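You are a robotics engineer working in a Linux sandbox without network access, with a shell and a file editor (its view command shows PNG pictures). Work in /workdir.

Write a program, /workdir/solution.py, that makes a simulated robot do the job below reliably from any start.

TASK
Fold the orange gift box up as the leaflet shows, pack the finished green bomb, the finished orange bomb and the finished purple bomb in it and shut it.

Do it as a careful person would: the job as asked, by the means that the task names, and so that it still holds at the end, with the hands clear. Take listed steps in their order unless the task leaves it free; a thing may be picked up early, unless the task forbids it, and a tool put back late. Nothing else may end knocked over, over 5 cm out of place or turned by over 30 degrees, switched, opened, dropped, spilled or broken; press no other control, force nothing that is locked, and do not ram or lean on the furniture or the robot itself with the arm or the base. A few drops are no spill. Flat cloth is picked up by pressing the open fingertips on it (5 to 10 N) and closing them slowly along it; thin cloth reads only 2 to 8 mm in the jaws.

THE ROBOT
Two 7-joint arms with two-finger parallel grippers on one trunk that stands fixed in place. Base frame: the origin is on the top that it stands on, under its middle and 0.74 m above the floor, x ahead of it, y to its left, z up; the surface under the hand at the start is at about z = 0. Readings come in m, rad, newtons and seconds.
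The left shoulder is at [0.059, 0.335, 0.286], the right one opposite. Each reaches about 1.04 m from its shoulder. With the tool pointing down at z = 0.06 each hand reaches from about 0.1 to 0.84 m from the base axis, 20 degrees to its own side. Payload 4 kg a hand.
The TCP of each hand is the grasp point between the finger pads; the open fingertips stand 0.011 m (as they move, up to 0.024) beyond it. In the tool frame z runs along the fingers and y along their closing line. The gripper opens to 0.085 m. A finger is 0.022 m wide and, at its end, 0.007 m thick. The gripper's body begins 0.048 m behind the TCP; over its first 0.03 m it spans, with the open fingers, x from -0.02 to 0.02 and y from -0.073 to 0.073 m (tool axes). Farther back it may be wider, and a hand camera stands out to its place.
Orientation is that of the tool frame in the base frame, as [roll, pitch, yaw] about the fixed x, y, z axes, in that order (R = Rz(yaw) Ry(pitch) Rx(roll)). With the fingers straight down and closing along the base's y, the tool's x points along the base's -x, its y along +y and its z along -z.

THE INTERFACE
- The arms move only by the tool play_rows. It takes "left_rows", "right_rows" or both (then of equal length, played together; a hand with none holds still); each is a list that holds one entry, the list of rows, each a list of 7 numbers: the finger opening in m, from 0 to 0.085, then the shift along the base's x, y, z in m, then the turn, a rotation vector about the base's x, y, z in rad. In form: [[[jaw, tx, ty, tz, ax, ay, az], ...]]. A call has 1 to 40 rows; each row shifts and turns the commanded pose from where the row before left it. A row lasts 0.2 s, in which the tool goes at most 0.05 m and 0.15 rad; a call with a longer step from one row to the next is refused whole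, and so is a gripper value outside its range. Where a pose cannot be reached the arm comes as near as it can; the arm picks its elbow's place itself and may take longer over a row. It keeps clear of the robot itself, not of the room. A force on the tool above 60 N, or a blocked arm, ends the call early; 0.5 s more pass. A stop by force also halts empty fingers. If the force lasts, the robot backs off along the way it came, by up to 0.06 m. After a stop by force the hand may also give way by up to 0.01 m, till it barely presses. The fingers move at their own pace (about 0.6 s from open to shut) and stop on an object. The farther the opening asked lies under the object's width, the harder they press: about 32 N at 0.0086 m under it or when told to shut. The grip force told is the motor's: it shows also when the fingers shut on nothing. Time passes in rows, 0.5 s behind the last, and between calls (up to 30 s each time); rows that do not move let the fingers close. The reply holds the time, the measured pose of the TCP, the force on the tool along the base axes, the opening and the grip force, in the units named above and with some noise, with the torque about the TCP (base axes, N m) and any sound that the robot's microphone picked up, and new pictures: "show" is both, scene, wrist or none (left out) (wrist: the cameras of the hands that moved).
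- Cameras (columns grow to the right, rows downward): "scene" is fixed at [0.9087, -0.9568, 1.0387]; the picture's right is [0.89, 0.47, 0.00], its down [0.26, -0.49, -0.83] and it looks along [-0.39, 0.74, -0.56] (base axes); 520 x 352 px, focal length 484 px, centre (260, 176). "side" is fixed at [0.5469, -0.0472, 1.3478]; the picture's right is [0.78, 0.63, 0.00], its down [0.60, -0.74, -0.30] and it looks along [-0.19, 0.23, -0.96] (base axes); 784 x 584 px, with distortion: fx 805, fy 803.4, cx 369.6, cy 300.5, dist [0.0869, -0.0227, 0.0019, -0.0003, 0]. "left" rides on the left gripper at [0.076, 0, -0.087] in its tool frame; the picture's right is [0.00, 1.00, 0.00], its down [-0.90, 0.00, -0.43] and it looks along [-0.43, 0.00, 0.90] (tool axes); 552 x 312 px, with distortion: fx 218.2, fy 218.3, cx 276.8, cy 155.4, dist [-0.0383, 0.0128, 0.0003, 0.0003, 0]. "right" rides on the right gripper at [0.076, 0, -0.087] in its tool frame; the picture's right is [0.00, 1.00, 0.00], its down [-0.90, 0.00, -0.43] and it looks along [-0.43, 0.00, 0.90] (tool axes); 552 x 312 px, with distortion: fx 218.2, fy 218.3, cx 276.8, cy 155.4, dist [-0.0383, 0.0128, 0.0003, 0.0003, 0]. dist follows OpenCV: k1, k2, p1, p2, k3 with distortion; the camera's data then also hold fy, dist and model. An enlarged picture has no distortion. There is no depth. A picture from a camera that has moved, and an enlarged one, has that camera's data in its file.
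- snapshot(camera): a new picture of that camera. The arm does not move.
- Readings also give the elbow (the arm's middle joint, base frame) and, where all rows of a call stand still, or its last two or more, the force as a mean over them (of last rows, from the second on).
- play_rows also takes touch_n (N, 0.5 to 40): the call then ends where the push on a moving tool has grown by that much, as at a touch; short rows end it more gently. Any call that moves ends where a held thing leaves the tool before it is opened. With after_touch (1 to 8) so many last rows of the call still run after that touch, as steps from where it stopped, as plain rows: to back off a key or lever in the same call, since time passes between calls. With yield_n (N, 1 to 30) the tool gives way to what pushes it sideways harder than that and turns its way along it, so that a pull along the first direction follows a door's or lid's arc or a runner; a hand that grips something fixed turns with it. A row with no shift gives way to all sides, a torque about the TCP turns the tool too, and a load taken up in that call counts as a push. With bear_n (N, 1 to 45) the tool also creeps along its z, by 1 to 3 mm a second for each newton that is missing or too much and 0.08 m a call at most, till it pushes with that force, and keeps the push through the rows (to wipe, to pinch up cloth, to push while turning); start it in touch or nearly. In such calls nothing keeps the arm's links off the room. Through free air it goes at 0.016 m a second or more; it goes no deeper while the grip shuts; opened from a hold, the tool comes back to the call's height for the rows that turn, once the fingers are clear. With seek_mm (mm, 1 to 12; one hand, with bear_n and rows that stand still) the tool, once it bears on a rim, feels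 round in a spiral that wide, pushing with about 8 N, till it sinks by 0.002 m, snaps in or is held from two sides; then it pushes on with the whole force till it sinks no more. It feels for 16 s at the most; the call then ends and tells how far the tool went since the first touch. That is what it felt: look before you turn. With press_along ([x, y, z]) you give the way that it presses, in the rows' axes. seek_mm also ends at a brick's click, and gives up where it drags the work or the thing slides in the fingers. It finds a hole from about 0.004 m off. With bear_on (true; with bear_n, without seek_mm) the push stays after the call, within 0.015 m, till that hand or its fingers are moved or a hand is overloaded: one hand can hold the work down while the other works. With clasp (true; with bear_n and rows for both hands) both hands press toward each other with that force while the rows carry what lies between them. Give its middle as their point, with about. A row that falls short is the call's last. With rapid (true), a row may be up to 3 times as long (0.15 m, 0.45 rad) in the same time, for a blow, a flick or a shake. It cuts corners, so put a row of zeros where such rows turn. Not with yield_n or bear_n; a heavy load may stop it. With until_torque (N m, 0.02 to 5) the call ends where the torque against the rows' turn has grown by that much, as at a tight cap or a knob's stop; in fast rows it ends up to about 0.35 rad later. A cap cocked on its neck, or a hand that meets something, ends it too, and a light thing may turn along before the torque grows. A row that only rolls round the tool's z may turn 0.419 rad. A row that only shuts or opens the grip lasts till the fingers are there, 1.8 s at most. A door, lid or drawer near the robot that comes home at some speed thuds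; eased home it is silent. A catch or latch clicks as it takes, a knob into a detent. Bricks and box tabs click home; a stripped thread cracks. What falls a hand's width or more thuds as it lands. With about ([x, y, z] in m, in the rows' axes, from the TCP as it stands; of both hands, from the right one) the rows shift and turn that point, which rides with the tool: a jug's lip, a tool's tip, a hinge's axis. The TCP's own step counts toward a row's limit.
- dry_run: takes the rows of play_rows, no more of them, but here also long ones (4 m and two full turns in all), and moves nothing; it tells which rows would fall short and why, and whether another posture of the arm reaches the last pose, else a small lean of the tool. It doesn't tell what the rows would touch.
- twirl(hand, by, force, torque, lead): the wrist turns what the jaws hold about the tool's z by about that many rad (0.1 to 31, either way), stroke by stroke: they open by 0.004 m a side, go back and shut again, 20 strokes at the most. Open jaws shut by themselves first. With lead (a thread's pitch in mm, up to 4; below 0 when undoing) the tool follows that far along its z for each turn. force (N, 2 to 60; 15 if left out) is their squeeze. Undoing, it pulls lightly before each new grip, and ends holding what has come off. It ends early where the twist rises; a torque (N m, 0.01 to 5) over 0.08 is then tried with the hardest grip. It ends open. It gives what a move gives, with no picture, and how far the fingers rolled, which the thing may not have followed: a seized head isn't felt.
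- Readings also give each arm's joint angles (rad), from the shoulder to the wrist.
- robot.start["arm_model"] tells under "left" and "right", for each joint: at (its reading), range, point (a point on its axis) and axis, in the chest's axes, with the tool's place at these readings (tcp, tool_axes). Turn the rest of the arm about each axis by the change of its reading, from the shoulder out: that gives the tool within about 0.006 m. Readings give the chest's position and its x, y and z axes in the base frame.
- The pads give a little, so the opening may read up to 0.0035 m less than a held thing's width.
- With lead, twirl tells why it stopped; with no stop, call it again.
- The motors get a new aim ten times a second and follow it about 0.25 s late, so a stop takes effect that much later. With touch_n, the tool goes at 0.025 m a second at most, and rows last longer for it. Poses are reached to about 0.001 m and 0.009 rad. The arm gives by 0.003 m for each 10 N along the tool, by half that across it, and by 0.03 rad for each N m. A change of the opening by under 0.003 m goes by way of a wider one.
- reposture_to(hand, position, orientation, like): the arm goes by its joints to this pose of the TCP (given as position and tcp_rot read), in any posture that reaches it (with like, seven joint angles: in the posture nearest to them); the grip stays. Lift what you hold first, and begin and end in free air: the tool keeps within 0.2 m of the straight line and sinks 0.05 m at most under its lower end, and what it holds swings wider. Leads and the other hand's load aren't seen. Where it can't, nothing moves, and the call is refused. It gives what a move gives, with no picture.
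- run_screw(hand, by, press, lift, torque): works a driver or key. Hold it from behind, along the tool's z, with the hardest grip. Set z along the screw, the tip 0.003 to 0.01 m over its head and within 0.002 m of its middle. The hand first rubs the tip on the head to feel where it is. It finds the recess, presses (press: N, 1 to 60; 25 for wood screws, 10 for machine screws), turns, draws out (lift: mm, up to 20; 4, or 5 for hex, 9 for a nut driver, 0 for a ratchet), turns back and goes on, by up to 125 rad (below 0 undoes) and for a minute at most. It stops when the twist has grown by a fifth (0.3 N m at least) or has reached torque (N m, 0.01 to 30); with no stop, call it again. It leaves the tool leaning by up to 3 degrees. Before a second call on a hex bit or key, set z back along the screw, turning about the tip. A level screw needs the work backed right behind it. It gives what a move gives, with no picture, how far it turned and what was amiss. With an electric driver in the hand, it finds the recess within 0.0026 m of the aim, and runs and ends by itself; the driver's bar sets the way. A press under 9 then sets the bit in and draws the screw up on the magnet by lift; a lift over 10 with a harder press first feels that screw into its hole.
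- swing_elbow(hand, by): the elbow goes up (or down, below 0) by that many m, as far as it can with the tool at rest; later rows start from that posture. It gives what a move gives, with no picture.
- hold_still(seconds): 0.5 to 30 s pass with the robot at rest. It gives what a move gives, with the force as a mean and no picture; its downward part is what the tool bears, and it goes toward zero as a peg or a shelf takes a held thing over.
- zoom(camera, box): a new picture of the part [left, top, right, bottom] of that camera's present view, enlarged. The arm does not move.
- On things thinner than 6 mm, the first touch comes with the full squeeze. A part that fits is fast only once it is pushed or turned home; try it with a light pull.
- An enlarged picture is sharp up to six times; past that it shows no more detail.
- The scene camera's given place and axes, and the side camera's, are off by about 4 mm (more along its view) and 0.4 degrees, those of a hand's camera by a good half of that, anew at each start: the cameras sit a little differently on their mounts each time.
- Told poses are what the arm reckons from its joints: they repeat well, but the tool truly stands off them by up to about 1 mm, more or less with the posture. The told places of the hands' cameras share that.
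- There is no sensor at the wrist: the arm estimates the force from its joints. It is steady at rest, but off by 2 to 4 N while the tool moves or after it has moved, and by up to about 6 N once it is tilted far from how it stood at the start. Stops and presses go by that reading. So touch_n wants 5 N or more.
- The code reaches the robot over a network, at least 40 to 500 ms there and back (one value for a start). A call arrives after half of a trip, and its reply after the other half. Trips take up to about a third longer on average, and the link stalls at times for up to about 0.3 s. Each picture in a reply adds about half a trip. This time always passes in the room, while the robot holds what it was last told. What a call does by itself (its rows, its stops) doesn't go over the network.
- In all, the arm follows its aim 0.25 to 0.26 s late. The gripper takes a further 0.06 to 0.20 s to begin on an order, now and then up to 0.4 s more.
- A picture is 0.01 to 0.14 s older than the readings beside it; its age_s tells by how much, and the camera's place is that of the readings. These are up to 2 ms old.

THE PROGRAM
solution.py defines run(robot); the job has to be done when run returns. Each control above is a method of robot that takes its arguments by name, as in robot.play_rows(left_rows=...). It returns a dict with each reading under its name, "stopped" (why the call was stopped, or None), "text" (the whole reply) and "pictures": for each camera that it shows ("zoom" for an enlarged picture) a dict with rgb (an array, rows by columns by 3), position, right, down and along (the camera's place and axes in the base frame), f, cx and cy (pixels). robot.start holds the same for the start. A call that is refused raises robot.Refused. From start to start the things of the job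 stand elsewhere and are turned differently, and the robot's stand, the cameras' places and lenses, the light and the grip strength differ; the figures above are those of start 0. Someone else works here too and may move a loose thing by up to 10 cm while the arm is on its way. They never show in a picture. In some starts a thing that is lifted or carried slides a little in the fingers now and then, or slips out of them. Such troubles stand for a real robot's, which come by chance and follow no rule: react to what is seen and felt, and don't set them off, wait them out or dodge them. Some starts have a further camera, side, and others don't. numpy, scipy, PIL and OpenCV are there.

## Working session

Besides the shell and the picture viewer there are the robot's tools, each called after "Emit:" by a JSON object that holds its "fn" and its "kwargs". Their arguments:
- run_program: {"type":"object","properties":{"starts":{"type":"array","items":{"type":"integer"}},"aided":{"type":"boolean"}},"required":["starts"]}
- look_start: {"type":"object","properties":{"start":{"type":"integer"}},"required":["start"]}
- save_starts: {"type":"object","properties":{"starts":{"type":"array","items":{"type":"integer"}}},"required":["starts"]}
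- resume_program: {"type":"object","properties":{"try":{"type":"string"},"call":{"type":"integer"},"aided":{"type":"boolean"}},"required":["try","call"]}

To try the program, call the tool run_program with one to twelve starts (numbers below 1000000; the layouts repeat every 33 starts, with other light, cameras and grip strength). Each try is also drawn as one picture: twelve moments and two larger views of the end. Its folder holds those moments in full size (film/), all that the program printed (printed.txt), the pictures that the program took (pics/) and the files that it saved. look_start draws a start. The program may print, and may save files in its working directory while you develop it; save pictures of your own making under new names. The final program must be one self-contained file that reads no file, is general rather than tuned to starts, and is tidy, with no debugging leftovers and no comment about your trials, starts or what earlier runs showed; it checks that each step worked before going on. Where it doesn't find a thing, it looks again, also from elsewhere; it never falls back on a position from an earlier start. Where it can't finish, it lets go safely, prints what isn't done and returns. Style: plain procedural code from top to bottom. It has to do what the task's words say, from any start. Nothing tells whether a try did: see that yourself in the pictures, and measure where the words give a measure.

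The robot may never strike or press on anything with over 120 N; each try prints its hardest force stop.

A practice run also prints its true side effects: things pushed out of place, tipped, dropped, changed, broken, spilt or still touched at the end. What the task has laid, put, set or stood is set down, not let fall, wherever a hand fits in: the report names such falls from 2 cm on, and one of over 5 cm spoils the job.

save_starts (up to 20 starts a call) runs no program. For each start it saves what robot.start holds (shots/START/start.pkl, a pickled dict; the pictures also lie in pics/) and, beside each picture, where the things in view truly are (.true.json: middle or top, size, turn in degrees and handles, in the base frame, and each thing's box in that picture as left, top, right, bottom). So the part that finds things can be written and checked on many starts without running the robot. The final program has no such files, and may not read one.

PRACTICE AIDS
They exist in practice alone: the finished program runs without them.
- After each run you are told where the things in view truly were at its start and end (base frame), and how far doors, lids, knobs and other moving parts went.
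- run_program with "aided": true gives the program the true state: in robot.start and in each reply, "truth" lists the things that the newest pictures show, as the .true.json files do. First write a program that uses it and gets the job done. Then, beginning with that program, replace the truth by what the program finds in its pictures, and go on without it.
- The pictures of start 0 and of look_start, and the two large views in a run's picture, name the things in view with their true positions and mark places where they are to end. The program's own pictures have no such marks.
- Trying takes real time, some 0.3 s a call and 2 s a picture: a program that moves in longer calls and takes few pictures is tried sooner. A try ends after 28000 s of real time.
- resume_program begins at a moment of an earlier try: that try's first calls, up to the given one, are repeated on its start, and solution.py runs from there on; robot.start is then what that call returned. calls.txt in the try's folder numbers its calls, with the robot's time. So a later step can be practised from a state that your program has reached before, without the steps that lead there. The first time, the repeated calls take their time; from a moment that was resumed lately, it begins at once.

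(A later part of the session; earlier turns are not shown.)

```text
truly, parts that move: orange gift box right inner wall turns from 90 (shut) to 0 (open) degrees: -0 at the start, -0.3 to 109.4 on the way, 88.6 at the end; orange gift box right wall top turns from 90 (shut) to 0 (open) degrees: -0 at the start, -1.8 to 100.8 on the way, 90.8 at the end; orange gift box right outer wall turns from 90 (shut) to 0 (open) degrees: -0 at the start, -0.1 to 90.4 on the way, 89.6 at the end; orange gift box right front ear turns from 90 (shut) to 0 (open) degrees: -0 at the start, -33.5 to 158.2 on the way, 89.4 at the end; orange gift box front wall turns from 90 (shut) to 0 (open) degrees: 0 at the start, -0.1 to 151.6 on the way, 88.6 at the end; orange gift box right back ear turns from 90 (shut) to 0 (open) degrees: 0 at the start, -43.1 to 159.1 on the way, 89.4 at the end; orange gift box left front ear turns from 90 (shut) to 0 (open) degrees: -0 at the start, -33.5 to 157.9 on the way, 92.1 at the end; orange gift box right lid wing turns from 90 (shut) to 0 (open) degrees: 0 at the start, -0.1 to 1.6 on the way, 0.2 at the end
Not done: rolling a side wall and all that follows it.

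start 190: the program ran to its end; ended at 1788 s after 659 calls; force stops 0; side effects: none; picture: runs/066_start190/film.png
truly, at the start (base frame, m): orange gift box middle [0.168, -0.054, 0.001], turned 68.0 degrees; finished green bomb middle [0.414, 0.087, 0.038], turned 23.0 degrees; orange gift box inside top [0.164, -0.053, 0.003], turned 68.0 degrees; finished orange bomb middle [0.395, 0.175, 0.038], turned 1.0 degrees; finished purple bomb middle [0.375, 0.263, 0.038], turned 18.0 degrees; orange gift box right front ear middle [0.293, 0.031, 0.001], turned to -0.0 degrees (shut 90.0, open 0.0); orange gift box front wall middle [0.247, -0.086, 0.001], turned to 0.0 degrees (shut 90.0, open 0.0); gift board middle [0.395, 0.175, 0.006], turned 13.0 degrees; orange gift box right outer wall middle [0.221, 0.077, 0.001], turned to -0.0 degrees (shut 90.0, open 0.0); orange gift box right wall top middle [0.235, 0.111, 0.001], turned to -0.0 degrees (shut 90.0, open 0.0); orange gift box left front ear middle [0.198, -0.203, 0.001], turned to -0.0 degrees (shut 90.0, open 0.0); orange gift box right inner wall middle [0.249, 0.145, 0.001], turned to -0.0 degrees (shut 90.0, open 0.0); orange gift box right back ear middle [0.138, 0.095, 0.001], turned to 0.0 degrees (shut 90.0, open 0.0); orange gift box left outer wall middle [0.114, -0.185, 0.001], turned to -0.0 degrees (shut 90.0, open 0.0); orange gift box back wall middle [0.088, -0.022, 0.001], turned to -0.0 degrees (shut 90.0, open 0.0)
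truly, at the end (base frame, m): orange gift box middle [0.285, -0.255, 0.001], turned 61.0 degrees; finished green bomb middle [0.414, 0.087, 0.038], turned 23.0 degrees; orange gift box inside top [0.281, -0.253, 0.003], turned 61.0 degrees; finished orange bomb middle [0.395, 0.175, 0.038], turned 1.0 degrees; finished purple bomb middle [0.375, 0.263, 0.038], turned 18.0 degrees; orange gift box tuck flap middle [0.257, -0.239, 0.2], turned to 0.1 degrees (shut 90.0, open 0.0); orange gift box lid middle [0.249, -0.235, 0.119], turned to 1.3 degrees (shut 90.0, open 0.0); orange gift box left lid wing middle [0.181, -0.334, 0.12], turned to -28.8 degrees (shut 90.0, open 0.0); orange gift box right lid wing middle [0.309, -0.128, 0.119], turned to 1.3 degrees (shut 90.0, open 0.0); orange gift box front wall middle [0.357, -0.295, 0.014], turned to 21.1 degrees (shut 90.0, open 0.0); orange gift box left front ear middle [0.295, -0.405, 0.013], turned to 0.0 degrees (shut 90.0, open 0.0); orange gift box back wall middle [0.242, -0.231, 0.036], turned to 94.7 degrees (shut 90.0, open 0.0); orange gift box right front ear middle [0.417, -0.183, 0.013], turned to -0.0 degrees (shut 90.0, open 0.0); gift board middle [0.395, 0.175, 0.006], turned 13.0 degrees; orange gift box left back ear middle [0.173, -0.335, 0.035], turned to -28.6 degrees (shut 90.0, open 0.0); orange gift box left outer wall middle [0.216, -0.379, 0.001], turned to 0.0 degrees (shut 90.0, open 0.0)
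truly, parts that move: orange gift box right front ear turns from 90 (shut) to 0 (open) degrees: -0 at the start, -0 to -0 on the way, -0 at the end; orange gift box front wall turns from 90 (shut) to 0 (open) degrees: 0 at the start, 0 to 40.4 on the way, 21.1 at the end; orange gift box right outer wall turns from 90 (shut) to 0 (open) degrees: -0 at the start, -0.1 to 0.6 on the way, -0 at the end; orange gift box right wall top turns from 90 (shut) to 0 (open) degrees: -0 at the start, -0.4 to 0.2 on the way, 0.2 at the end; orange gift box left front ear turns from 90 (shut) to 0 (open) degrees: -0 at the start, -0 to -0 on the way, 0 at the end; orange gift box right inner wall turns from 90 (shut) to 0 (open) degrees: -0 at the start, -0.1 to 0.6 on the way, -0.1 at the end; orange gift box right back ear turns from 90 (shut) to 0 (open) degrees: 0 at the start, -52.6 to 0.4 on the way, -28.6 at the end; orange gift box left outer wall turns from 90 (shut) to 0 (open) degrees: -0 at the start, -0.1 to 0.6 on the way, 0 at the end
Trouble in standing the front wall up: there is no room for the next step
Trouble in standing the front wall up: there is no room for the next step
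Trouble in standing the front wall up: there is no room for the next step
Trouble in standing the front wall up: there is no room for the next step
Not done: standing the front wall up and all that follows it.

start 193: the program ran to its end; ended at 1728 s after 621 calls; force stops 0; side effects: none; picture: runs/066_start193/film.png
truly, at the start (base frame, m): orange gift box middle [0.175, -0.195, 0.001], turned 59.0 degrees; finished green bomb middle [0.312, 0.305, 0.038], turned -121.0 degrees; orange gift box inside top [0.172, -0.193, 0.003], turned 59.0 degrees; finished orange bomb middle [0.38, 0.246, 0.038], turned -143.0 degrees; finished purple bomb middle [0.449, 0.188, 0.038], turned -126.0 degrees; gift board middle [0.38, 0.246, 0.006], turned -131.0 degrees; orange gift box right front ear middle [0.313, -0.13, 0.001], turned to -0.0 degrees (shut 90.0, open 0.0); orange gift box right wall top middle [0.268, -0.043, 0.001], turned to -0.0 degrees (shut 90.0, open 0.0); orange gift box right outer wall middle [0.248, -0.074, 0.001], turned to -0.0 degrees (shut 90.0, open 0.0); orange gift box right inner wall middle [0.286, -0.012, 0.001], turned to -0.0 degrees (shut 90.0, open 0.0); orange gift box front wall middle [0.248, -0.24, 0.001], turned to -0.0 degrees (shut 90.0, open 0.0); orange gift box right back ear middle [0.169, -0.043, 0.001], turned to 0.0 degrees (shut 90.0, open 0.0); orange gift box left front ear middle [0.181, -0.347, 0.001], turned to -0.0 degrees (shut 90.0, open 0.0); orange gift box back wall middle [0.102, -0.151, 0.001], turned to -0.0 degrees (shut 90.0, open 0.0)
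truly, at the end (base frame, m): orange gift box middle [0.359, 0.003, 0.001], turned 111.0 degrees; finished green bomb middle [0.336, 0.065, 0.029], turned -101.0 degrees; orange gift box inside top [0.356, 0.002, 0.003], turned 111.0 degrees; finished orange bomb middle [0.378, -0.061, 0.029], turned -141.0 degrees; finished purple bomb middle [0.359, 0.004, 0.029], turned -125.0 degrees; orange gift box left wall top middle [0.397, -0.094, 0.07], turned to 90.6 degrees (shut 90.0, open 0.0); orange gift box right wall top middle [0.322, 0.101, 0.07], turned to 88.7 degrees (shut 90.0, open 0.0); orange gift box left front ear middle [0.424, -0.084, 0.034], turned to 89.5 degrees (shut 90.0, open 0.0); orange gift box right front ear middle [0.349, 0.111, 0.034], turned to 89.5 degrees (shut 90.0, open 0.0); orange gift box left lid wing middle [0.393, -0.087, 0.042], turned to 91.8 degrees (shut 90.0, open 0.0); orange gift box right lid wing middle [0.323, 0.094, 0.042], turned to 89.2 degrees (shut 90.0, open 0.0); orange gift box left outer wall middle [0.398, -0.097, 0.036], turned to 89.6 degrees (shut 90.0, open 0.0); orange gift box right outer wall middle [0.321, 0.103, 0.036], turned to 89.6 degrees (shut 90.0, open 0.0); orange gift box left inner wall middle [0.396, -0.091, 0.036], turned to 88.8 degrees (shut 90.0, open 0.0); orange gift box right inner wall middle [0.323, 0.097, 0.037], turned to 90.7 degrees (shut 90.0, open 0.0); gift board middle [0.38, 0.246, 0.006], turned -131.0 degrees
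truly, parts that move: orange gift box right front ear turns from 90 (shut) to 0 (open) degrees: -0 at the start, -27.6 to 161.4 on the way, 89.5 at the end; orange gift box right wall top turns from 90 (shut) to 0 (open) degrees: -0 at the start, -1.9 to 100.6 on the way, 88.7 at the end; orange gift box right outer wall turns from 90 (shut) to 0 (open) degrees: -0 at the start, -0.1 to 90.4 on the way, 89.6 at the end; orange gift box right inner wall turns from 90 (shut) to 0 (open) degrees: -0 at the start, -0 to 97.2 on the way, 90.7 at the end; orange gift box front wall turns from 90 (shut) to 0 (open) degrees: -0 at the start, -0.1 to 150.4 on the way, 89.4 at the end; orange gift box right back ear turns from 90 (shut) to 0 (open) degrees: 0 at the start, -47.9 to 156.2 on the way, 89.5 at the end; orange gift box left front ear turns from 90 (shut) to 0 (open) degrees: -0 at the start, -27.6 to 159.5 on the way, 89.5 at the end; orange gift box back wall turns from 90 (shut) to 0 (open) degrees: -0 at the start, -0.2 to 154.7 on the way, 91 at the end
The box is folded, packed and shut.

start 195: the program ran to its end; ended at 599 s after 202 calls; force stops 0; side effects: none; picture: runs/066_start195/film.png
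truly, at the start (base frame, m): orange gift box middle [0.141, 0.08, 0.001], turned -81.0 degrees; finished green bomb middle [0.27, -0.258, 0.038], turned 177.0 degrees; orange gift box inside top [0.144, 0.08, 0.003], turned -81.0 degrees; finished orange bomb middle [0.249, -0.346, 0.038], turned 155.0 degrees; finished purple bomb middle [0.229, -0.433, 0.038], turned 172.0 degrees; orange gift box right lid wing middle [0.327, -0.015, 0.001], turned to 0.0 degrees (shut 90.0, open 0.0); orange gift box tuck flap middle [0.388, 0.119, 0.001], turned to -0.0 degrees (shut 90.0, open 0.0); orange gift box lid middle [0.308, 0.106, 0.001], turned to -0.0 degrees (shut 90.0, open 0.0); orange gift box right back ear middle [0.243, -0.032, 0.001], turned to 0.0 degrees (shut 90.0, open 0.0); box leaflet middle [0.568, 0.135, 0.133], turned -94.0 degrees; orange gift box back wall middle [0.225, 0.093, 0.001], turned to -0.0 degrees (shut 90.0, open 0.0); orange gift box right outer wall middle [0.163, -0.06, 0.001], turned to -0.0 degrees (shut 90.0, open 0.0); orange gift box right wall top middle [0.169, -0.097, 0.001], turned to -0.0 degrees (shut 90.0, open 0.0); orange gift box right inner wall middle [0.174, -0.132, 0.001], turned to -0.0 degrees (shut 90.0, open 0.0); orange gift box left lid wing middle [0.289, 0.227, 0.001], turned to 0.0 degrees (shut 90.0, open 0.0); orange gift box left back ear middle [0.204, 0.218, 0.001], turned to 0.0 degrees (shut 90.0, open 0.0)
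truly, at the end (base frame, m): orange gift box middle [0.121, 0.341, 0.001], turned 55.0 degrees; finished green bomb middle [0.27, -0.258, 0.038], turned 177.0 degrees; orange gift box inside top [0.118, 0.343, 0.003], turned 55.0 degrees; finished orange bomb middle [0.249, -0.346, 0.038], turned 155.0 degrees; finished purple bomb middle [0.229, -0.433, 0.038], turned 172.0 degrees; gift board middle [0.249, -0.346, 0.006], turned 167.0 degrees; orange gift box right front ear middle [0.262, 0.397, 0.001], turned to 0.1 degrees (shut 90.0, open 0.0); box leaflet middle [0.568, 0.135, 0.133], turned -94.0 degrees; orange gift box front wall middle [0.191, 0.292, 0.001], turned to 0.2 degrees (shut 90.0, open 0.0); orange gift box right outer wall middle [0.202, 0.457, 0.001], turned to 0.0 degrees (shut 90.0, open 0.0); orange gift box right wall top middle [0.224, 0.487, 0.001], turned to -0.0 degrees (shut 90.0, open 0.0); orange gift box right inner wall middle [0.244, 0.517, 0.001], turned to 0.0 degrees (shut 90.0, open 0.0); orange gift box left front ear middle [0.117, 0.189, 0.001], turned to 0.0 degrees (shut 90.0, open 0.0); orange gift box right back ear middle [0.125, 0.493, 0.001], turned to 0.0 degrees (shut 90.0, open 0.0)
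truly, parts that move: orange gift box right lid wing turns from 90 (shut) to 0 (open) degrees: 0 at the start, 0 to 0.1 on the way, 0.1 at the end; orange gift box tuck flap turns from 90 (shut) to 0 (open) degrees: -0 at the start, -0 to -0 on the way, 0 at the end; orange gift box lid turns from 90 (shut) to 0 (open) degrees: -0 at the start, -0 to 0.1 on the way, 0.1 at the end; orange gift box right back ear turns from 90 (shut) to 0 (open) degrees: 0 at the start, 0 to 0 on the way, 0 at the end; orange gift box back wall turns from 90 (shut) to 0 (open) degrees: -0 at the start, -0.3 to -0 on the way, -0.1 at the end; orange gift box right outer wall turns from 90 (shut) to 0 (open) degrees: -0 at the start, -0 to -0 on the way, 0 at the end; orange gift box right wall top turns from 90 (shut) to 0 (open) degrees: -0 at the start, -0.3 to -0 on the way, -0 at the end; orange gift box right inner wall turns from 90 (shut) to 0 (open) degrees: -0 at the start, -0 to 0.4 on the way, 0 at the end
Trouble in creasing the front wall: there is no room for the next step
Trouble in creasing the front wall: there is no room for the next step
Trouble in creasing the front wall: there is no room for the next step
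Trouble in creasing the front wall: there is no room for the next step
Trouble in creasing the front wall: there is no room for the next step
Trouble in creasing the front wall: there is no room for the next step
Not done: creasing the front wall and all that follows it.

start 165: the program ran to its end; ended at 1289 s after 463 calls; force stops 0; side effects: gift purple was dropped, not set down; finished purple bomb was let fall 18 cm into its place; picture: runs/066_start165/film.png
truly, at the start (base frame, m): orange gift box middle [0.319, 0.187, 0.001], turned 115.0 degrees; finished green bomb middle [0.327, 0.549, 0.038], turned 84.0 degrees; orange gift box inside top [0.315, 0.185, 0.003], turned 115.0 degrees; finished orange bomb middle [0.24, 0.574, 0.038], turned 62.0 degrees; finished purple bomb middle [0.154, 0.599, 0.038], turned 79.0 degrees; orange gift box left outer wall middle [0.379, 0.059, 0.001], turned to -0.0 degrees (shut 90.0, open 0.0); orange gift box left wall top middle [0.395, 0.026, 0.001], turned to -0.0 degrees (shut 90.0, open 0.0); orange gift box left inner wall middle [0.411, -0.007, 0.001], turned to -0.0 degrees (shut 90.0, open 0.0); orange gift box left back ear middle [0.297, 0.037, 0.001], turned to 0.0 degrees (shut 90.0, open 0.0); orange gift box left front ear middle [0.449, 0.108, 0.001], turned to -0.0 degrees (shut 90.0, open 0.0); gift board middle [0.24, 0.574, 0.006], turned 74.0 degrees; orange gift box left lid wing middle [0.218, 0.004, 0.001], turned to 0.0 degrees (shut 90.0, open 0.0); orange gift box back wall middle [0.242, 0.15, 0.001], turned to -0.0 degrees (shut 90.0, open 0.0); orange gift box front wall middle [0.396, 0.223, 0.001], turned to 0.0 degrees (shut 90.0, open 0.0); orange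 gift box lid middle [0.166, 0.115, 0.001], turned to -0.0 degrees (shut 90.0, open 0.0); orange gift box tuck flap middle [0.092, 0.08, 0.001], turned to -0.0 degrees (shut 90.0, open 0.0)
truly, at the end (base frame, m): orange gift box middle [0.386, 0.107, 0.001], turned 104.0 degrees; finished green bomb middle [0.368, 0.166, 0.029], turned 38.0 degrees; orange gift box inside top [0.382, 0.106, 0.003], turned 104.0 degrees; finished orange bomb middle [0.401, 0.047, 0.029], turned 71.0 degrees; finished purple bomb middle [0.365, 0.102, 0.026], turned 108.0 degrees; orange gift box left wall top middle [0.411, 0.005, 0.07], turned to 84.4 degrees (shut 90.0, open 0.0); orange gift box right wall top middle [0.361, 0.208, 0.07], turned to 89.5 degrees (shut 90.0, open 0.0); orange gift box right front ear middle [0.39, 0.215, 0.034], turned to 89.6 degrees (shut 90.0, open 0.0); orange gift box left front ear middle [0.439, 0.012, 0.034], turned to 89.6 degrees (shut 90.0, open 0.0); orange gift box left lid wing middle [0.407, 0.012, 0.042], turned to 89.2 degrees (shut 90.0, open 0.0); orange gift box right lid wing middle [0.362, 0.2, 0.042], turned to 92.5 degrees (shut 90.0, open 0.0); orange gift box right outer wall middle [0.361, 0.211, 0.036], turned to 89.6 degrees (shut 90.0, open 0.0); orange gift box left outer wall middle [0.411, 0.003, 0.036], turned to 89.6 degrees (shut 90.0, open 0.0); orange gift box left inner wall middle [0.41, 0.008, 0.037], turned to 95.0 degrees (shut 90.0, open 0.0); orange gift box right inner wall middle [0.362, 0.205, 0.036], turned to 89.9 degrees (shut 90.0, open 0.0); orange gift box left back ear middle [0.383, -0.001, 0.034], turned to 89.5 degrees (shut 90.0, open 0.0)
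truly, parts that move: orange gift box left outer wall turns from 90 (shut) to 0 (open) degrees: -0 at the start, -0.1 to 90.4 on the way, 89.6 at the end; orange gift box left wall top turns from 90 (shut) to 0 (open) degrees: -0 at the start, -2.1 to 100.7 on the way, 84.4 at the end; orange gift box left inner wall turns from 90 (shut) to 0 (open) degrees: -0 at the start, -0 to 109.7 on the way, 95 at the end; orange gift box left back ear turns from 90 (shut) to 0 (open) degrees: 0 at the start, -39.2 to 158.5 on the way, 89.5 at the end; orange gift box left front ear turns from 90 (shut) to 0 (open) degrees: -0 at the start, -29.4 to 158.7 on the way, 89.6 at the end; orange gift box left lid wing turns from 90 (shut) to 0 (open) degrees: 0 at the start, 0 to 171.5 on the way, 89.2 at the end; orange gift box back wall turns from 90 (shut) to 0 (open) degrees: -0 at the start, -0 to 152.6 on the way, 90.9 at the end; orange gift box front wall turns from 90 (shut) to 0 (open) degrees: 0 at the start, 0 to 150.7 on the way, 89.5 at the end
Trouble in packing the green bomb: the green bomb slipped
Trouble in packing the purple bomb: the purple bomb slipped
The box is folded, packed and shut.

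start 166: the program ran to its end; ended at 1320 s after 482 calls; force stops 0; side effects: gift orange was dropped, not set down; picture: runs/066_start166/film.png
truly, at the start (base frame, m): orange gift box middle [0.263, -0.156, 0.001], turned 58.0 degrees; finished green bomb middle [0.276, 0.148, 0.038], turned 32.0 degrees; orange gift box inside top [0.259, -0.154, 0.003], turned 58.0 degrees; finished orange bomb middle [0.242, 0.231, 0.038], turned 10.0 degrees; finished purple bomb middle [0.208, 0.314, 0.038], turned 27.0 degrees; orange gift box right front ear middle [0.401, -0.092, 0.001], turned to -0.0 degrees (shut 90.0, open 0.0); orange gift box right outer wall middle [0.337, -0.035, 0.001], turned to -0.0 degrees (shut 90.0, open 0.0); orange gift box right wall top middle [0.356, -0.004, 0.001], turned to -0.0 degrees (shut 90.0, open 0.0); orange gift box right inner wall middle [0.375, 0.027, 0.001], turned to -0.0 degrees (shut 90.0, open 0.0); orange gift box front wall middle [0.335, -0.201, 0.001], turned to 0.0 degrees (shut 90.0, open 0.0); orange gift box right back ear middle [0.258, -0.004, 0.001], turned to 0.0 degrees (shut 90.0, open 0.0); orange gift box back wall middle [0.19, -0.111, 0.001], turned to -0.0 degrees (shut 90.0, open 0.0); orange gift box right lid wing middle [0.183, 0.037, 0.001], turned to 0.0 degrees (shut 90.0, open 0.0); orange gift box lid middle [0.118, -0.067, 0.001], turned to -0.0 degrees (shut 90.0, open 0.0); gift board middle [0.242, 0.231, 0.006], turned 22.0 degrees; orange gift box left front ear middle [0.268, -0.308, 0.001], turned to -0.0 degrees (shut 90.0, open 0.0)
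truly, at the end (base frame, m): orange gift box middle [0.383, -0.216, 0.001], turned 80.0 degrees; finished green bomb middle [0.389, -0.149, 0.029], turned 61.0 degrees; orange gift box inside top [0.379, -0.215, 0.003], turned 80.0 degrees; finished orange bomb middle [0.35, -0.275, 0.027], turned 87.0 degrees; finished purple bomb middle [0.384, -0.218, 0.029], turned 68.0 degrees; orange gift box right wall top middle [0.402, -0.113, 0.07], turned to 86.6 degrees (shut 90.0, open 0.0); orange gift box left wall top middle [0.364, -0.319, 0.07], turned to 91.5 degrees (shut 90.0, open 0.0); orange gift box right front ear middle [0.43, -0.119, 0.034], turned to 89.5 degrees (shut 90.0, open 0.0); orange gift box right lid wing middle [0.399, -0.12, 0.042], turned to 90.7 degrees (shut 90.0, open 0.0); orange gift box left front ear middle [0.393, -0.324, 0.034], turned to 89.5 degrees (shut 90.0, open 0.0); orange gift box right outer wall middle [0.402, -0.111, 0.036], turned to 89.6 degrees (shut 90.0, open 0.0); orange gift box left lid wing middle [0.364, -0.31, 0.042], turned to 93.8 degrees (shut 90.0, open 0.0); orange gift box left outer wall middle [0.364, -0.322, 0.036], turned to 89.6 degrees (shut 90.0, open 0.0); orange gift box right inner wall middle [0.401, -0.117, 0.037], turned to 92.8 degrees (shut 90.0, open 0.0); orange gift box left inner wall middle [0.365, -0.316, 0.036], turned to 87.9 degrees (shut 90.0, open 0.0); orange gift box left back ear middle [0.337, -0.314, 0.033], turned to 89.5 degrees (shut 90.0, open 0.0)
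truly, parts that move: orange gift box right front ear turns from 90 (shut) to 0 (open) degrees: -0 at the start, -27.6 to 159.6 on the way, 89.5 at the end; orange gift box right outer wall turns from 90 (shut) to 0 (open) degrees: -0 at the start, -0.1 to 90.4 on the way, 89.6 at the end; orange gift box right wall top turns from 90 (shut) to 0 (open) degrees: -0 at the start, -0.3 to 100.5 on the way, 86.6 at the end; orange gift box right inner wall turns from 90 (shut) to 0 (open) degrees: -0 at the start, -0 to 97.6 on the way, 92.8 at the end; orange gift box front wall turns from 90 (shut) to 0 (open) degrees: 0 at the start, -0.1 to 150.1 on the way, 89.2 at the end; orange gift box right back ear turns from 90 (shut) to 0 (open) degrees: 0 at the start, -51.8 to 158.1 on the way, 89.5 at the end; orange gift box back wall turns from 90 (shut) to 0 (open) degrees: -0 at the start, -0 to 155.8 on the way, 91.1 at the end; orange gift box right lid wing turns from 90 (shut) to 0 (open) degrees: 0 at the start, 0 to 170.8 on the way, 90.7 at the end
Trouble in packing the orange bomb: the orange bomb slipped
The box is folded, packed and shut.

start 170: the program ran to its end; ended at 1108 s after 434 calls; force stops 0; side effects: gift green was dropped, not set down; finished green bomb was let fall 18 cm into its place; picture: runs/066_start170/film.png
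truly, at the start (base frame, m): orange gift box middle [0.339, 0.11, 0.001], turned 88.0 degrees; finished green bomb middle [0.333, 0.518, 0.038], turned 78.0 degrees; orange gift box inside top [0.335, 0.11, 0.003], turned 88.0 degrees; finished orange bomb middle [0.249, 0.551, 0.038], turned 56.0 degrees; finished purple bomb middle [0.166, 0.584, 0.038], turned 73.0 degrees; orange gift box front wall middle [0.424, 0.106, 0.001], turned to 0.0 degrees (shut 90.0, open 0.0); orange gift box left front ear middle [0.418, -0.021, 0.001], turned to -0.0 degrees (shut 90.0, open 0.0); orange gift box left outer wall middle [0.333, -0.032, 0.001], turned to -0.0 degrees (shut 90.0, open 0.0); orange gift box back wall middle [0.254, 0.113, 0.001], turned to -0.0 degrees (shut 90.0, open 0.0); orange gift box left wall top middle [0.332, -0.069, 0.001], turned to -0.0 degrees (shut 90.0, open 0.0); orange gift box left back ear middle [0.25, -0.014, 0.001], turned to 0.0 degrees (shut 90.0, open 0.0); orange gift box left inner wall middle [0.33, -0.105, 0.001], turned to -0.0 degrees (shut 90.0, open 0.0); orange gift box right front ear middle [0.428, 0.233, 0.001], turned to -0.0 degrees (shut 90.0, open 0.0); orange gift box right outer wall middle [0.345, 0.251, 0.001], turned to -0.0 degrees (shut 90.0, open 0.0); orange gift box right back ear middle [0.261, 0.24, 0.001], turned to 0.0 degrees (shut 90.0, open 0.0); orange gift box lid middle [0.17, 0.116, 0.001], turned to -0.0 degrees (shut 90.0, open 0.0)
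truly, at the end (base frame, m): orange gift box middle [0.406, 0.122, 0.001], turned 90.0 degrees; finished green bomb middle [0.385, 0.188, 0.026], turned 104.0 degrees; orange gift box inside top [0.402, 0.122, 0.003], turned 90.0 degrees; finished orange bomb middle [0.41, 0.059, 0.029], turned 56.0 degrees; finished purple bomb middle [0.407, 0.123, 0.029], turned 72.0 degrees; orange gift box right wall top middle [0.405, 0.227, 0.07], turned to 92.3 degrees (shut 90.0, open 0.0); orange gift box left wall top middle [0.407, 0.018, 0.07], turned to 84.8 degrees (shut 90.0, open 0.0); orange gift box right lid wing middle [0.404, 0.219, 0.042], turned to 91.9 degrees (shut 90.0, open 0.0); orange gift box left front ear middle [0.436, 0.018, 0.034], turned to 89.5 degrees (shut 90.0, open 0.0); orange gift box right outer wall middle [0.405, 0.229, 0.036], turned to 89.6 degrees (shut 90.0, open 0.0); orange gift box left lid wing middle [0.405, 0.025, 0.042], turned to 89.2 degrees (shut 90.0, open 0.0); orange gift box left outer wall middle [0.407, 0.015, 0.036], turned to 89.6 degrees (shut 90.0, open 0.0); orange gift box right inner wall middle [0.405, 0.223, 0.036], turned to 87.1 degrees (shut 90.0, open 0.0); orange gift box left inner wall middle [0.407, 0.021, 0.037], turned to 94.6 degrees (shut 90.0, open 0.0); orange gift box right back ear middle [0.377, 0.226, 0.033], turned to 89.5 degrees (shut 90.0, open 0.0); orange gift box left back ear middle [0.379, 0.018, 0.033], turned to 89.5 degrees (shut 90.0, open 0.0)
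truly, parts that move: orange gift box front wall turns from 90 (shut) to 0 (open) degrees: 0 at the start, 0 to 150.7 on the way, 89.2 at the end; orange gift box left front ear turns from 90 (shut) to 0 (open) degrees: -0 at the start, -29.2 to 158.6 on the way, 89.5 at the end; orange gift box left outer wall turns from 90 (shut) to 0 (open) degrees: -0 at the start, -0.1 to 90.4 on the way, 89.6 at the end; orange gift box back wall turns from 90 (shut) to 0 (open) degrees: -0 at the start, -0 to 155.3 on the way, 91.1 at the end; orange gift box left wall top turns from 90 (shut) to 0 (open) degrees: -0 at the start, -1.9 to 100.7 on the way, 84.8 at the end; orange gift box left back ear turns from 90 (shut) to 0 (open) degrees: 0 at the start, -49.9 to 156.8 on the way, 89.5 at the end; orange gift box left inner wall turns from 90 (shut) to 0 (open) degrees: -0 at the start, -0 to 106.7 on the way, 94.6 at the end; orange gift box right front ear turns from 90 (shut) to 0 (open) degrees: -0 at the start, -29.2 to 159.7 on the way, 89.6 at the end
Trouble in packing the green bomb: the green bomb slipped
The box is folded, packed and shut.

start 176: the program ran to its end; ended at 1398 s after 507 calls; force stops 0; side effects: gift orange was dropped, not set down; finished orange bomb was let fall 18 cm into its place; picture: runs/066_start176/film.png
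truly, at the start (base frame, m): orange gift box middle [0.246, -0.229, 0.001], turned 49.0 degrees; finished green bomb middle [0.345, 0.156, 0.038], turned 78.0 degrees; orange gift box inside top [0.243, -0.226, 0.003], turned 49.0 degrees; finished orange bomb middle [0.262, 0.19, 0.038], turned 56.0 degrees; finished purple bomb middle [0.178, 0.223, 0.038], turned 73.0 degrees; orange gift box right front ear middle [0.393, -0.189, 0.001], turned to -0.0 degrees (shut 90.0, open 0.0); orange gift box right wall top middle [0.364, -0.094, 0.001], turned to -0.0 degrees (shut 90.0, open 0.0); orange gift box right outer wall middle [0.339, -0.122, 0.001], turned to -0.0 degrees (shut 90.0, open 0.0); orange gift box right inner wall middle [0.388, -0.067, 0.001], turned to -0.0 degrees (shut 90.0, open 0.0); orange gift box front wall middle [0.311, -0.285, 0.001], turned to 0.0 degrees (shut 90.0, open 0.0); gift board middle [0.262, 0.19, 0.006], turned 68.0 degrees; orange gift box right back ear middle [0.266, -0.078, 0.001], turned to 0.0 degrees (shut 90.0, open 0.0); orange gift box left front ear middle [0.226, -0.38, 0.001], turned to -0.0 degrees (shut 90.0, open 0.0); orange gift box right lid wing middle [0.199, -0.025, 0.001], turned to 0.0 degrees (shut 90.0, open 0.0); orange gift box back wall middle [0.182, -0.173, 0.001], turned to -0.0 degrees (shut 90.0, open 0.0)
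truly, at the end (base frame, m): orange gift box middle [0.33, -0.228, 0.001], turned 74.0 degrees; finished green bomb middle [0.349, -0.166, 0.029], turned 84.0 degrees; orange gift box inside top [0.326, -0.227, 0.003], turned 74.0 degrees; finished orange bomb middle [0.292, -0.283, 0.026], turned 77.0 degrees; finished purple bomb middle [0.33, -0.227, 0.029], turned 82.0 degrees; orange gift box right wall top middle [0.359, -0.128, 0.07], turned to 86.2 degrees (shut 90.0, open 0.0); orange gift box left wall top middle [0.3, -0.328, 0.07], turned to 91.6 degrees (shut 90.0, open 0.0); orange gift box right front ear middle [0.387, -0.136, 0.034], turned to 89.5 degrees (shut 90.0, open 0.0); orange gift box left front ear middle [0.328, -0.336, 0.034], turned to 89.5 degrees (shut 90.0, open 0.0); orange gift box right lid wing middle [0.356, -0.134, 0.042], turned to 89.5 degrees (shut 90.0, open 0.0); orange gift box right outer wall middle [0.36, -0.125, 0.036], turned to 89.6 degrees (shut 90.0, open 0.0); orange gift box left outer wall middle [0.299, -0.331, 0.036], turned to 89.6 degrees (shut 90.0, open 0.0); orange gift box left lid wing middle [0.302, -0.318, 0.042], turned to 96.5 degrees (shut 90.0, open 0.0); orange gift box right inner wall middle [0.358, -0.131, 0.037], turned to 93.1 degrees (shut 90.0, open 0.0); orange gift box left inner wall middle [0.301, -0.325, 0.036], turned to 87.8 degrees (shut 90.0, open 0.0); orange gift box right back ear middle [0.332, -0.12, 0.033], turned to 89.5 degrees (shut 90.0, open 0.0)
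truly, parts that move: orange gift box right front ear turns from 90 (shut) to 0 (open) degrees: -0 at the start, -27.6 to 158.8 on the way, 89.5 at the end; orange gift box right wall top turns from 90 (shut) to 0 (open) degrees: -0 at the start, -0 to 99.4 on the way, 86.2 at the end; orange gift box right outer wall turns from 90 (shut) to 0 (open) degrees: -0 at the start, -0 to 90.4 on the way, 89.6 at the end; orange gift box right inner wall turns from 90 (shut) to 0 (open) degrees: -0 at the start, -1.6 to 109.2 on the way, 93.1 at the end; orange gift box front wall turns from 90 (shut) to 0 (open) degrees: 0 at the start, -0.1 to 150.3 on the way, 89.2 at the end; orange gift box right back ear turns from 90 (shut) to 0 (open) degrees: 0 at the start, -44.5 to 155.2 on the way, 89.5 at the end; orange gift box left front ear turns from 90 (shut) to 0 (open) degrees: -0 at the start, -27.6 to 160.5 on the way, 89.5 at the end; orange gift box right lid wing turns from 90 (shut) to 0 (open) degrees: 0 at the start, -0.3 to 171.6 on the way, 89.5 at the end
Trouble in packing the orange bomb: the orange bomb slipped
The box is folded, packed and shut.

start 185: the program ran to its end; ended at 1215 s after 478 calls; force stops 0; side effects: gift purple was dropped, not set down; finished purple bomb was let fall 17 cm into its place; picture: runs/066_start185/film.png
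truly, at the start (base frame, m): orange gift box middle [0.262, -0.105, 0.001], turned 122.0 degrees; finished green bomb middle [0.251, 0.388, 0.038], turned -177.0 degrees; orange gift box inside top [0.259, -0.108, 0.003], turned 122.0 degrees; finished orange bomb middle [0.239, 0.299, 0.038], turned 161.0 degrees; finished purple bomb middle [0.228, 0.21, 0.038], turned 178.0 degrees; orange gift box front wall middle [0.334, -0.06, 0.001], turned to 0.0 degrees (shut 90.0, open 0.0); orange gift box right front ear middle [0.266, 0.047, 0.001], turned to -0.0 degrees (shut 90.0, open 0.0); gift board middle [0.239, 0.299, 0.006], turned 173.0 degrees; orange gift box left front ear middle [0.401, -0.168, 0.001], turned to -0.0 degrees (shut 90.0, open 0.0); orange gift box right outer wall middle [0.187, 0.015, 0.001], turned to -0.0 degrees (shut 90.0, open 0.0); orange gift box right wall top middle [0.167, 0.046, 0.001], turned to -0.0 degrees (shut 90.0, open 0.0); orange gift box left outer wall middle [0.337, -0.225, 0.001], turned to -0.0 degrees (shut 90.0, open 0.0); orange gift box back wall middle [0.19, -0.151, 0.001], turned to -0.0 degrees (shut 90.0, open 0.0); orange gift box right inner wall middle [0.148, 0.077, 0.001], turned to -0.0 degrees (shut 90.0, open 0.0); orange gift box left wall top middle [0.357, -0.257, 0.001], turned to -0.0 degrees (shut 90.0, open 0.0); orange gift box right back ear middle [0.124, -0.043, 0.001], turned to 0.0 degrees (shut 90.0, open 0.0)
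truly, at the end (base frame, m): orange gift box middle [0.321, -0.193, 0.001], turned 70.0 degrees; finished green bomb middle [0.34, -0.127, 0.029], turned -110.0 degrees; orange gift box inside top [0.317, -0.191, 0.003], turned 70.0 degrees; finished orange bomb middle [0.289, -0.254, 0.029], turned -131.0 degrees; finished purple bomb middle [0.323, -0.199, 0.03], turned 130.0 degrees; orange gift box right wall top middle [0.357, -0.095, 0.07], turned to 88.9 degrees (shut 90.0, open 0.0); orange gift box left wall top middle [0.285, -0.291, 0.07], turned to 88.1 degrees (shut 90.0, open 0.0); orange gift box right lid wing middle [0.353, -0.101, 0.042], turned to 89.2 degrees (shut 90.0, open 0.0); orange gift box left front ear middle [0.312, -0.301, 0.034], turned to 89.5 degrees (shut 90.0, open 0.0); orange gift box right outer wall middle [0.358, -0.092, 0.036], turned to 89.6 degrees (shut 90.0, open 0.0); orange gift box left lid wing middle [0.286, -0.284, 0.042], turned to 89.4 degrees (shut 90.0, open 0.0); orange gift box left outer wall middle [0.284, -0.293, 0.036], turned to 89.6 degrees (shut 90.0, open 0.0); orange gift box right inner wall middle [0.356, -0.098, 0.036], turned to 90.5 degrees (shut 90.0, open 0.0); orange gift box left inner wall middle [0.286, -0.288, 0.037], turned to 91.3 degrees (shut 90.0, open 0.0); orange gift box right back ear middle [0.33, -0.085, 0.033], turned to 89.5 degrees (shut 90.0, open 0.0); orange gift box left back ear middle [0.258, -0.281, 0.033], turned to 89.5 degrees (shut 90.0, open 0.0)
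truly, parts that move: orange gift box front wall turns from 90 (shut) to 0 (open) degrees: 0 at the start, 0 to 149.9 on the way, 89.2 at the end; orange gift box right front ear turns from 90 (shut) to 0 (open) degrees: -0 at the start, -27.6 to 157.3 on the way, 89.5 at the end; orange gift box left front ear turns from 90 (shut) to 0 (open) degrees: -0 at the start, -27.6 to 157.2 on the way, 89.5 at the end; orange gift box right outer wall turns from 90 (shut) to 0 (open) degrees: -0 at the start, -0 to 90.4 on the way, 89.6 at the end; orange gift box right wall top turns from 90 (shut) to 0 (open) degrees: -0 at the start, -0.1 to 100.4 on the way, 88.9 at the end; orange gift box left outer wall turns from 90 (shut) to 0 (open) degrees: -0 at the start, -0 to 90.4 on the way, 89.6 at the end; orange gift box back wall turns from 90 (shut) to 0 (open) degrees: -0 at the start, -0.1 to 153.2 on the way, 91.1 at the end; orange gift box right inner wall turns from 90 (shut) to 0 (open) degrees: -0 at the start, -0 to 96.4 on the way, 90.5 at the end
Trouble in packing the purple bomb: the purple bomb slipped
Trouble in packing the purple bomb: the purple bomb was not gripped in the box
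The box is folded, packed and shut.

start 192: the program ran to its end; ended at 1257 s after 479 calls; force stops 0; side effects: gift orange was dropped, not set down; finished orange bomb was let fall 18 cm into its place; picture: runs/066_start192/film.png
truly, at the start (base frame, m): orange gift box middle [0.312, -0.199, 0.001], turned 120.0 degrees; finished green bomb middle [0.05, 0.186, 0.038], turned -84.0 degrees; orange gift box inside top [0.308, -0.201, 0.003], turned 120.0 degrees; finished orange bomb middle [0.14, 0.179, 0.038], turned -106.0 degrees; finished purple bomb middle [0.23, 0.173, 0.038], turned -89.0 degrees; orange gift box front wall middle [0.385, -0.157, 0.001], turned to 0.0 degrees (shut 90.0, open 0.0); orange gift box left front ear middle [0.448, -0.267, 0.001], turned to -0.0 degrees (shut 90.0, open 0.0); orange gift box right front ear middle [0.321, -0.048, 0.001], turned to -0.0 degrees (shut 90.0, open 0.0); orange gift box left outer wall middle [0.383, -0.322, 0.001], turned to -0.0 degrees (shut 90.0, open 0.0); orange gift box left wall top middle [0.401, -0.354, 0.001], turned to -0.0 degrees (shut 90.0, open 0.0); orange gift box right outer wall middle [0.241, -0.077, 0.001], turned to -0.0 degrees (shut 90.0, open 0.0); orange gift box back wall middle [0.238, -0.242, 0.001], turned to -0.0 degrees (shut 90.0, open 0.0); orange gift box left inner wall middle [0.419, -0.385, 0.001], turned to -0.0 degrees (shut 90.0, open 0.0); orange gift box left back ear middle [0.303, -0.351, 0.001], turned to 0.0 degrees (shut 90.0, open 0.0); orange gift box right wall top middle [0.222, -0.045, 0.001], turned to -0.0 degrees (shut 90.0, open 0.0); orange gift box right back ear middle [0.175, -0.132, 0.001], turned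 to 0.0 degrees (shut 90.0, open 0.0)
truly, at the end (base frame, m): orange gift box middle [0.397, -0.186, 0.001], turned 79.0 degrees; finished green bomb middle [0.409, -0.121, 0.029], turned -35.0 degrees; orange gift box inside top [0.393, -0.185, 0.003], turned 79.0 degrees; finished orange bomb middle [0.365, -0.244, 0.026], turned -111.0 degrees; finished purple bomb middle [0.397, -0.187, 0.029], turned -90.0 degrees; orange gift box right wall top middle [0.416, -0.083, 0.07], turned to 85.4 degrees (shut 90.0, open 0.0); orange gift box left wall top middle [0.378, -0.289, 0.07], turned to 90.3 degrees (shut 90.0, open 0.0); orange gift box left front ear middle [0.406, -0.294, 0.034], turned to 89.6 degrees (shut 90.0, open 0.0); orange gift box right front ear middle [0.445, -0.089, 0.034], turned to 89.6 degrees (shut 90.0, open 0.0); orange gift box right lid wing middle [0.413, -0.09, 0.042], turned to 89.3 degrees (shut 90.0, open 0.0); orange gift box right outer wall middle [0.416, -0.081, 0.036], turned to 89.6 degrees (shut 90.0, open 0.0); orange gift box left outer wall middle [0.377, -0.291, 0.036], turned to 89.6 degrees (shut 90.0, open 0.0); orange gift box left lid wing middle [0.378, -0.279, 0.042], turned to 95.7 degrees (shut 90.0, open 0.0); orange gift box right inner wall middle [0.415, -0.087, 0.037], turned to 94.0 degrees (shut 90.0, open 0.0); orange gift box left inner wall middle [0.378, -0.285, 0.036], turned to 89.1 degrees (shut 90.0, open 0.0); orange gift box right back ear middle [0.388, -0.078, 0.033], turned to 89.5 degrees (shut 90.0, open 0.0)
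truly, parts that move: orange gift box front wall turns from 90 (shut) to 0 (open) degrees: 0 at the start, 0 to 150.2 on the way, 89.2 at the end; orange gift box left front ear turns from 90 (shut) to 0 (open) degrees: -0 at the start, -27.6 to 159.5 on the way, 89.6 at the end; orange gift box right front ear turns from 90 (shut) to 0 (open) degrees: -0 at the start, -27.6 to 157.6 on the way, 89.6 at the end; orange gift box left outer wall turns from 90 (shut) to 0 (open) degrees: -0 at the start, -0 to 90.4 on the way, 89.6 at the end; orange gift box left wall top turns from 90 (shut) to 0 (open) degrees: -0 at the start, -1.9 to 100.4 on the way, 90.3 at the end; orange gift box right outer wall turns from 90 (shut) to 0 (open) degrees: -0 at the start, -0 to 90.4 on the way, 89.6 at the end; orange gift box back wall turns from 90 (shut) to 0 (open) degrees: -0 at the start, -0 to 152 on the way, 91.1 at the end; orange gift box left inner wall turns from 90 (shut) to 0 (open) degrees: -0 at the start, -0.1 to 110.3 on the way, 89.1 at the end
Trouble in packing the green bomb: the green bomb is no longer where it was
Trouble in packing the orange bomb: the orange bomb slipped
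The box is folded, packed and shut.
```

```bash
cd /workdir; for s in 175 187 165 166 170 176 185 192; do echo "--- $s"; grep -v SOUND runs/066_start$s/log.txt | grep -A22 "TEST DROP" | grep -v "^closed" | awk '/== packing/{n++} n<3' | cut -c1-110 | sed 's/BW=.*//' | head -16; done
```

```text
--- 175
TEST DROP orange
FAILED packing the orange bomb: the orange bomb slipped  [289 -228 69] 
  #122 look 0.96 t=1259 err[-1.4 -2.3  0.2] 
== packing the orange bomb  [289 -228 69] 
  #124 bomb orange 1.00 [ 289.4 -248.1   27.5] err [-8.6 -1.1 -1.5]
grip orange right 10 -21  [289 -228 69] 
  #125 look 0.99 t=1287 err[-0.7 -1.7  0.4] 
down r [-16 -2 24] F[-1 -0 -2] g54 [289 -228 69] 
  #127 bomb orange 1.00 [ 279.5 -292.7   27.5] err [-6.5 -0.7 -1.5]
== packing the orange bomb  [289 -228 69] 
  #129 look 0.96 t=1312 err[-0.8 -1.5 -0. ] 
grip purple right 10 -21  [289 -228 69] 
  #130 bomb purple 0.67 [208.  120.   37.5] err [ 1.  -2.  -0.5]
  #131 bomb purple 0.67 [208.  120.   37.5] err [ 1.  -2.  -0.5]
  #132 look 0.96 t=1345 err[-1.  -1.7  0.4] 
--- 187
TEST DROP green
FAILED packing the green bomb: the green bomb slipped  [288 -228 69] 
  #101 look 0.93 t=987 err[ 0.6 -1.  -0.4] 
== packing the green bomb  [288 -228 69] 
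  #103 bomb green 0.46 [ 281.  -214.    25.5] err [ 1.  -3.  -4.5]
grip green right 10 -21  [288 -228 69] 
  #104 look 0.98 t=1014 err[ 0.8 -0.8 -0.3] 
down r [15 -2 24] F[0 1 1] g54 [288 -228 69] 
  #106 bomb green 0.48 [ 319.  -173.    25.5] err [ 3.  -3.  -4.5]
== packing the green bomb  [288 -228 69] 
  #108 look 0.90 t=1038 err[ 0.2 -0.8 -0.7] 
grip orange right 10 -52  [288 -228 69] 
  #109 bomb orange 0.72 [221.  232.   37.5] err [ 1.  -4.  -0.5]
  #110 bomb orange 0.78 [222.  233.   37.5] err [ 2.  -3.  -0.5]
  #111 look 0.98 t=1072 err[ 0.4 -1.1 -0.3] 
--- 165
TEST DROP purple
FAILED packing the purple bomb: the purple bomb slipped  [391 107 102] 
  #115 look 0.93 t=1173 err[-0.3 -1.  -0. ] 
== packing the purple bomb  [391 107 102] 
  #117 bomb purple 0.21 [366.  103.   25.5] err [-4.   1.  -0.5]
grip purple left 10 102  [391 107 102] 
  #119 bomb purple 0.23 [365.  105.   25.5] err [-5.   3.  -0.5]
== packing the purple bomb  [391 107 102] 
  #121 look 0.96 t=1198 err[-0.6 -0.7 -0.1] 
upright l [-50 -3 165] F[1 1 3] g0 [391 107 102] 
bent l [-49 -43 100] F[ 0 -1 5] g0 [386 107 102] 
  #123 look 0.99 t=1238 err[-0.9 -0.2 -0.6] BA=92/91 LI=20/21 TU=66/68
== bending the lid forward  [388 107 103] 
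  #125 look 0.99 t=1241 err[-0.7 -0.  -0.6] 
shut 1 0  [388 107 103] 
stopper r [-63 64 43] F[-0 2 -3] g0 [388 107 103] 
--- 166
TEST DROP orange
FAILED packing the orange bomb: the orange bomb slipped  [388 -216 81] 
  #110 look 0.95 t=1143 err[ 0.1 -1.7  0.3] 
== packing the orange bomb  [388 -216 81] 
  #112 bomb orange 0.04 [ 139.  -724.    25.5] err [-226.  -499.    -1.5]
  #114 bomb orange 0.60 [ 136.  -722.    25.5] err [-229.  -497.    -1.5]
  lie (np.float64(0.0), np.float64(0.0))
grip orange right 10 -99  [388 -216 81] 
  #116 bomb orange 1.00 [ 386.7 -213.5   27.5] err [30.7 55.5  0.5]
== packing the orange bomb  [386 -217 81] 
  #118 look 0.96 t=1180 err[-0.5 -0.3 -0.1] 
grip purple right 20 -49  [386 -217 81] 
  #119 bomb purple 0.76 [208.  313.   37.5] err [ 0.  -1.  -0.5]
  #120 bomb purple 0.74 [208.  314.   37.5] err [ 0.   0.  -0.5]
  #121 look 1.00 t=1215 err[ 1.  -1.4  0. ] 
down r [-1 -3 24] F[ 1 -1 0] g53 [386 -217 81] 
--- 170
TEST DROP green
FAILED packing the green bomb: the green bomb slipped  [415 119 91] 
  #93 look 0.97 t=898 err[ 0.3  0.1 -0.2] 
== packing the green bomb  [415 119 91] 
  #95 bomb green 0.14 [393.  129.   25.5] err [ 0.  -5.  -0.5]
grip green left 10 111  [415 119 91] 
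  #97 bomb green 0.04 [376.  153.   25.5] err [-13.  -22.   -0.5]
== packing the green bomb  [412 121 91] 
  #99 look 0.94 t=928 err[-0.6  0.7  0. ] 
grip orange left 0 1  [412 121 91] 
  #100 bomb orange 0.78 [250.  552.   37.5] err [ 1.   1.  -0.5]
  #101 bomb orange 0.77 [250.  552.   37.5] err [ 1.   1.  -0.5]
  #102 look 0.99 t=956 err[0.2 0.5 0.2] 
down l [-16 -4 24] F[-0 1 1] g51 [412 121 91] 
  #104 bomb orange 1.00 [419.5  59.6  27.5] err [ 1.5  0.6 -1.5]
--- 176
TEST DROP orange
FAILED packing the orange bomb: the orange bomb slipped  [333 -231 75] 
  #117 look 0.96 t=1212 err[-0.3  0.  -0.4] 
== packing the orange bomb  [333 -231 75] 
  #119 bomb orange 0.02 [ 183.  -672.    25.5] err [-128.  -436.    -0.5]
  #121 bomb orange 0.59 [ 118.  -674.    25.5] err [-193.  -438.    -0.5]
  lie (np.float64(0.0), np.float64(0.0))
grip orange right 0 -15  [333 -231 75] 
  #123 bomb orange 0.02 [ 183.  -672.    25.5] err [-113.  -390.    -0.5]
  #125 bomb orange 0.60 [ 117.  -672.    25.5] err [-179.  -390.    -0.5]
  lie (np.float64(0.0), np.float64(0.0))
== packing the orange bomb  [333 -231 75] 
  #127 look 0.95 t=1254 err[-0.8  0.5 -0.7] 
grip purple right 10 -26  [333 -231 75] 
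  #128 bomb purple 0.76 [179.  222.   37.5] err [ 1.  -1.  -0.5]
  #129 bomb purple 0.76 [179.  222.   37.5] err [ 1.  -1.  -0.5]
--- 185
TEST DROP purple
FAILED packing the purple bomb: the purple bomb slipped  [326 -191 71] 
  #111 look 0.98 t=1051 err[-0.4 -0.5 -0. ] 
== packing the purple bomb  [326 -191 71] 
  #113 bomb purple 0.51 [ 330.  -204.    25.5] err [-1.   1.  -4.5]
grip purple right 0 -19  [326 -191 71] 
FAILED packing the purple bomb: the purple bomb was not gripped in the box  [326 -191 71] 
  #115 look 0.97 t=1090 err[ 0.  -0.1  0.1] 
== packing the purple bomb  [326 -191 71] 
  #117 bomb purple 0.54 [ 331.  -205.    25.5] err [ 0.   0.  -4.5]
grip purple right 0 -19  [326 -191 71] 
  #118 look 0.99 t=1118 err[-0.4 -0.2 -0.3] 
down r [-0 -3 23] F[ 2 -1 1] g54 [323 -195 71] 
  #120 bomb purple 0.51 [ 321.  -205.    25.5] err [-4.  -3.  -4.5]
--- 192
TEST DROP orange
FAILED packing the orange bomb: the orange bomb slipped  [400 -187 82] 
  #112 look 0.93 t=1083 err[-0.5 -0.9 -0.1] 
== packing the orange bomb  [400 -187 82] 
  #114 bomb orange 0.09 [ 143.  -723.    25.5] err [-234.  -526.    -0.5]
  #116 bomb orange 0.67 [  72.  -716.    25.5] err [-305.  -519.    -0.5]
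  lie (np.float64(0.0), np.float64(0.0))
grip orange right 10 -98  [400 -187 82] 
  #118 bomb orange 1.00 [ 396.4 -181.4   27.5] err [27.4 60.6  1.5]
== packing the orange bomb  [399 -188 82] 
  #120 look 0.95 t=1121 err[-1.   0.6 -0.4] 
grip purple right 0 -8  [399 -188 82] 
  #121 bomb purple 0.67 [233.  172.   37.5] err [ 3.  -1.  -0.5]
  #122 bomb purple 0.74 [232.  172.   37.5] err [ 2.  -1.  -0.5]
  #123 look 1.00 t=1155 err[-0.6 -0.4 -0.3] 
down r [-0 -4 25] F[ 0 -0 0] g51 [398 -188 82] 
```

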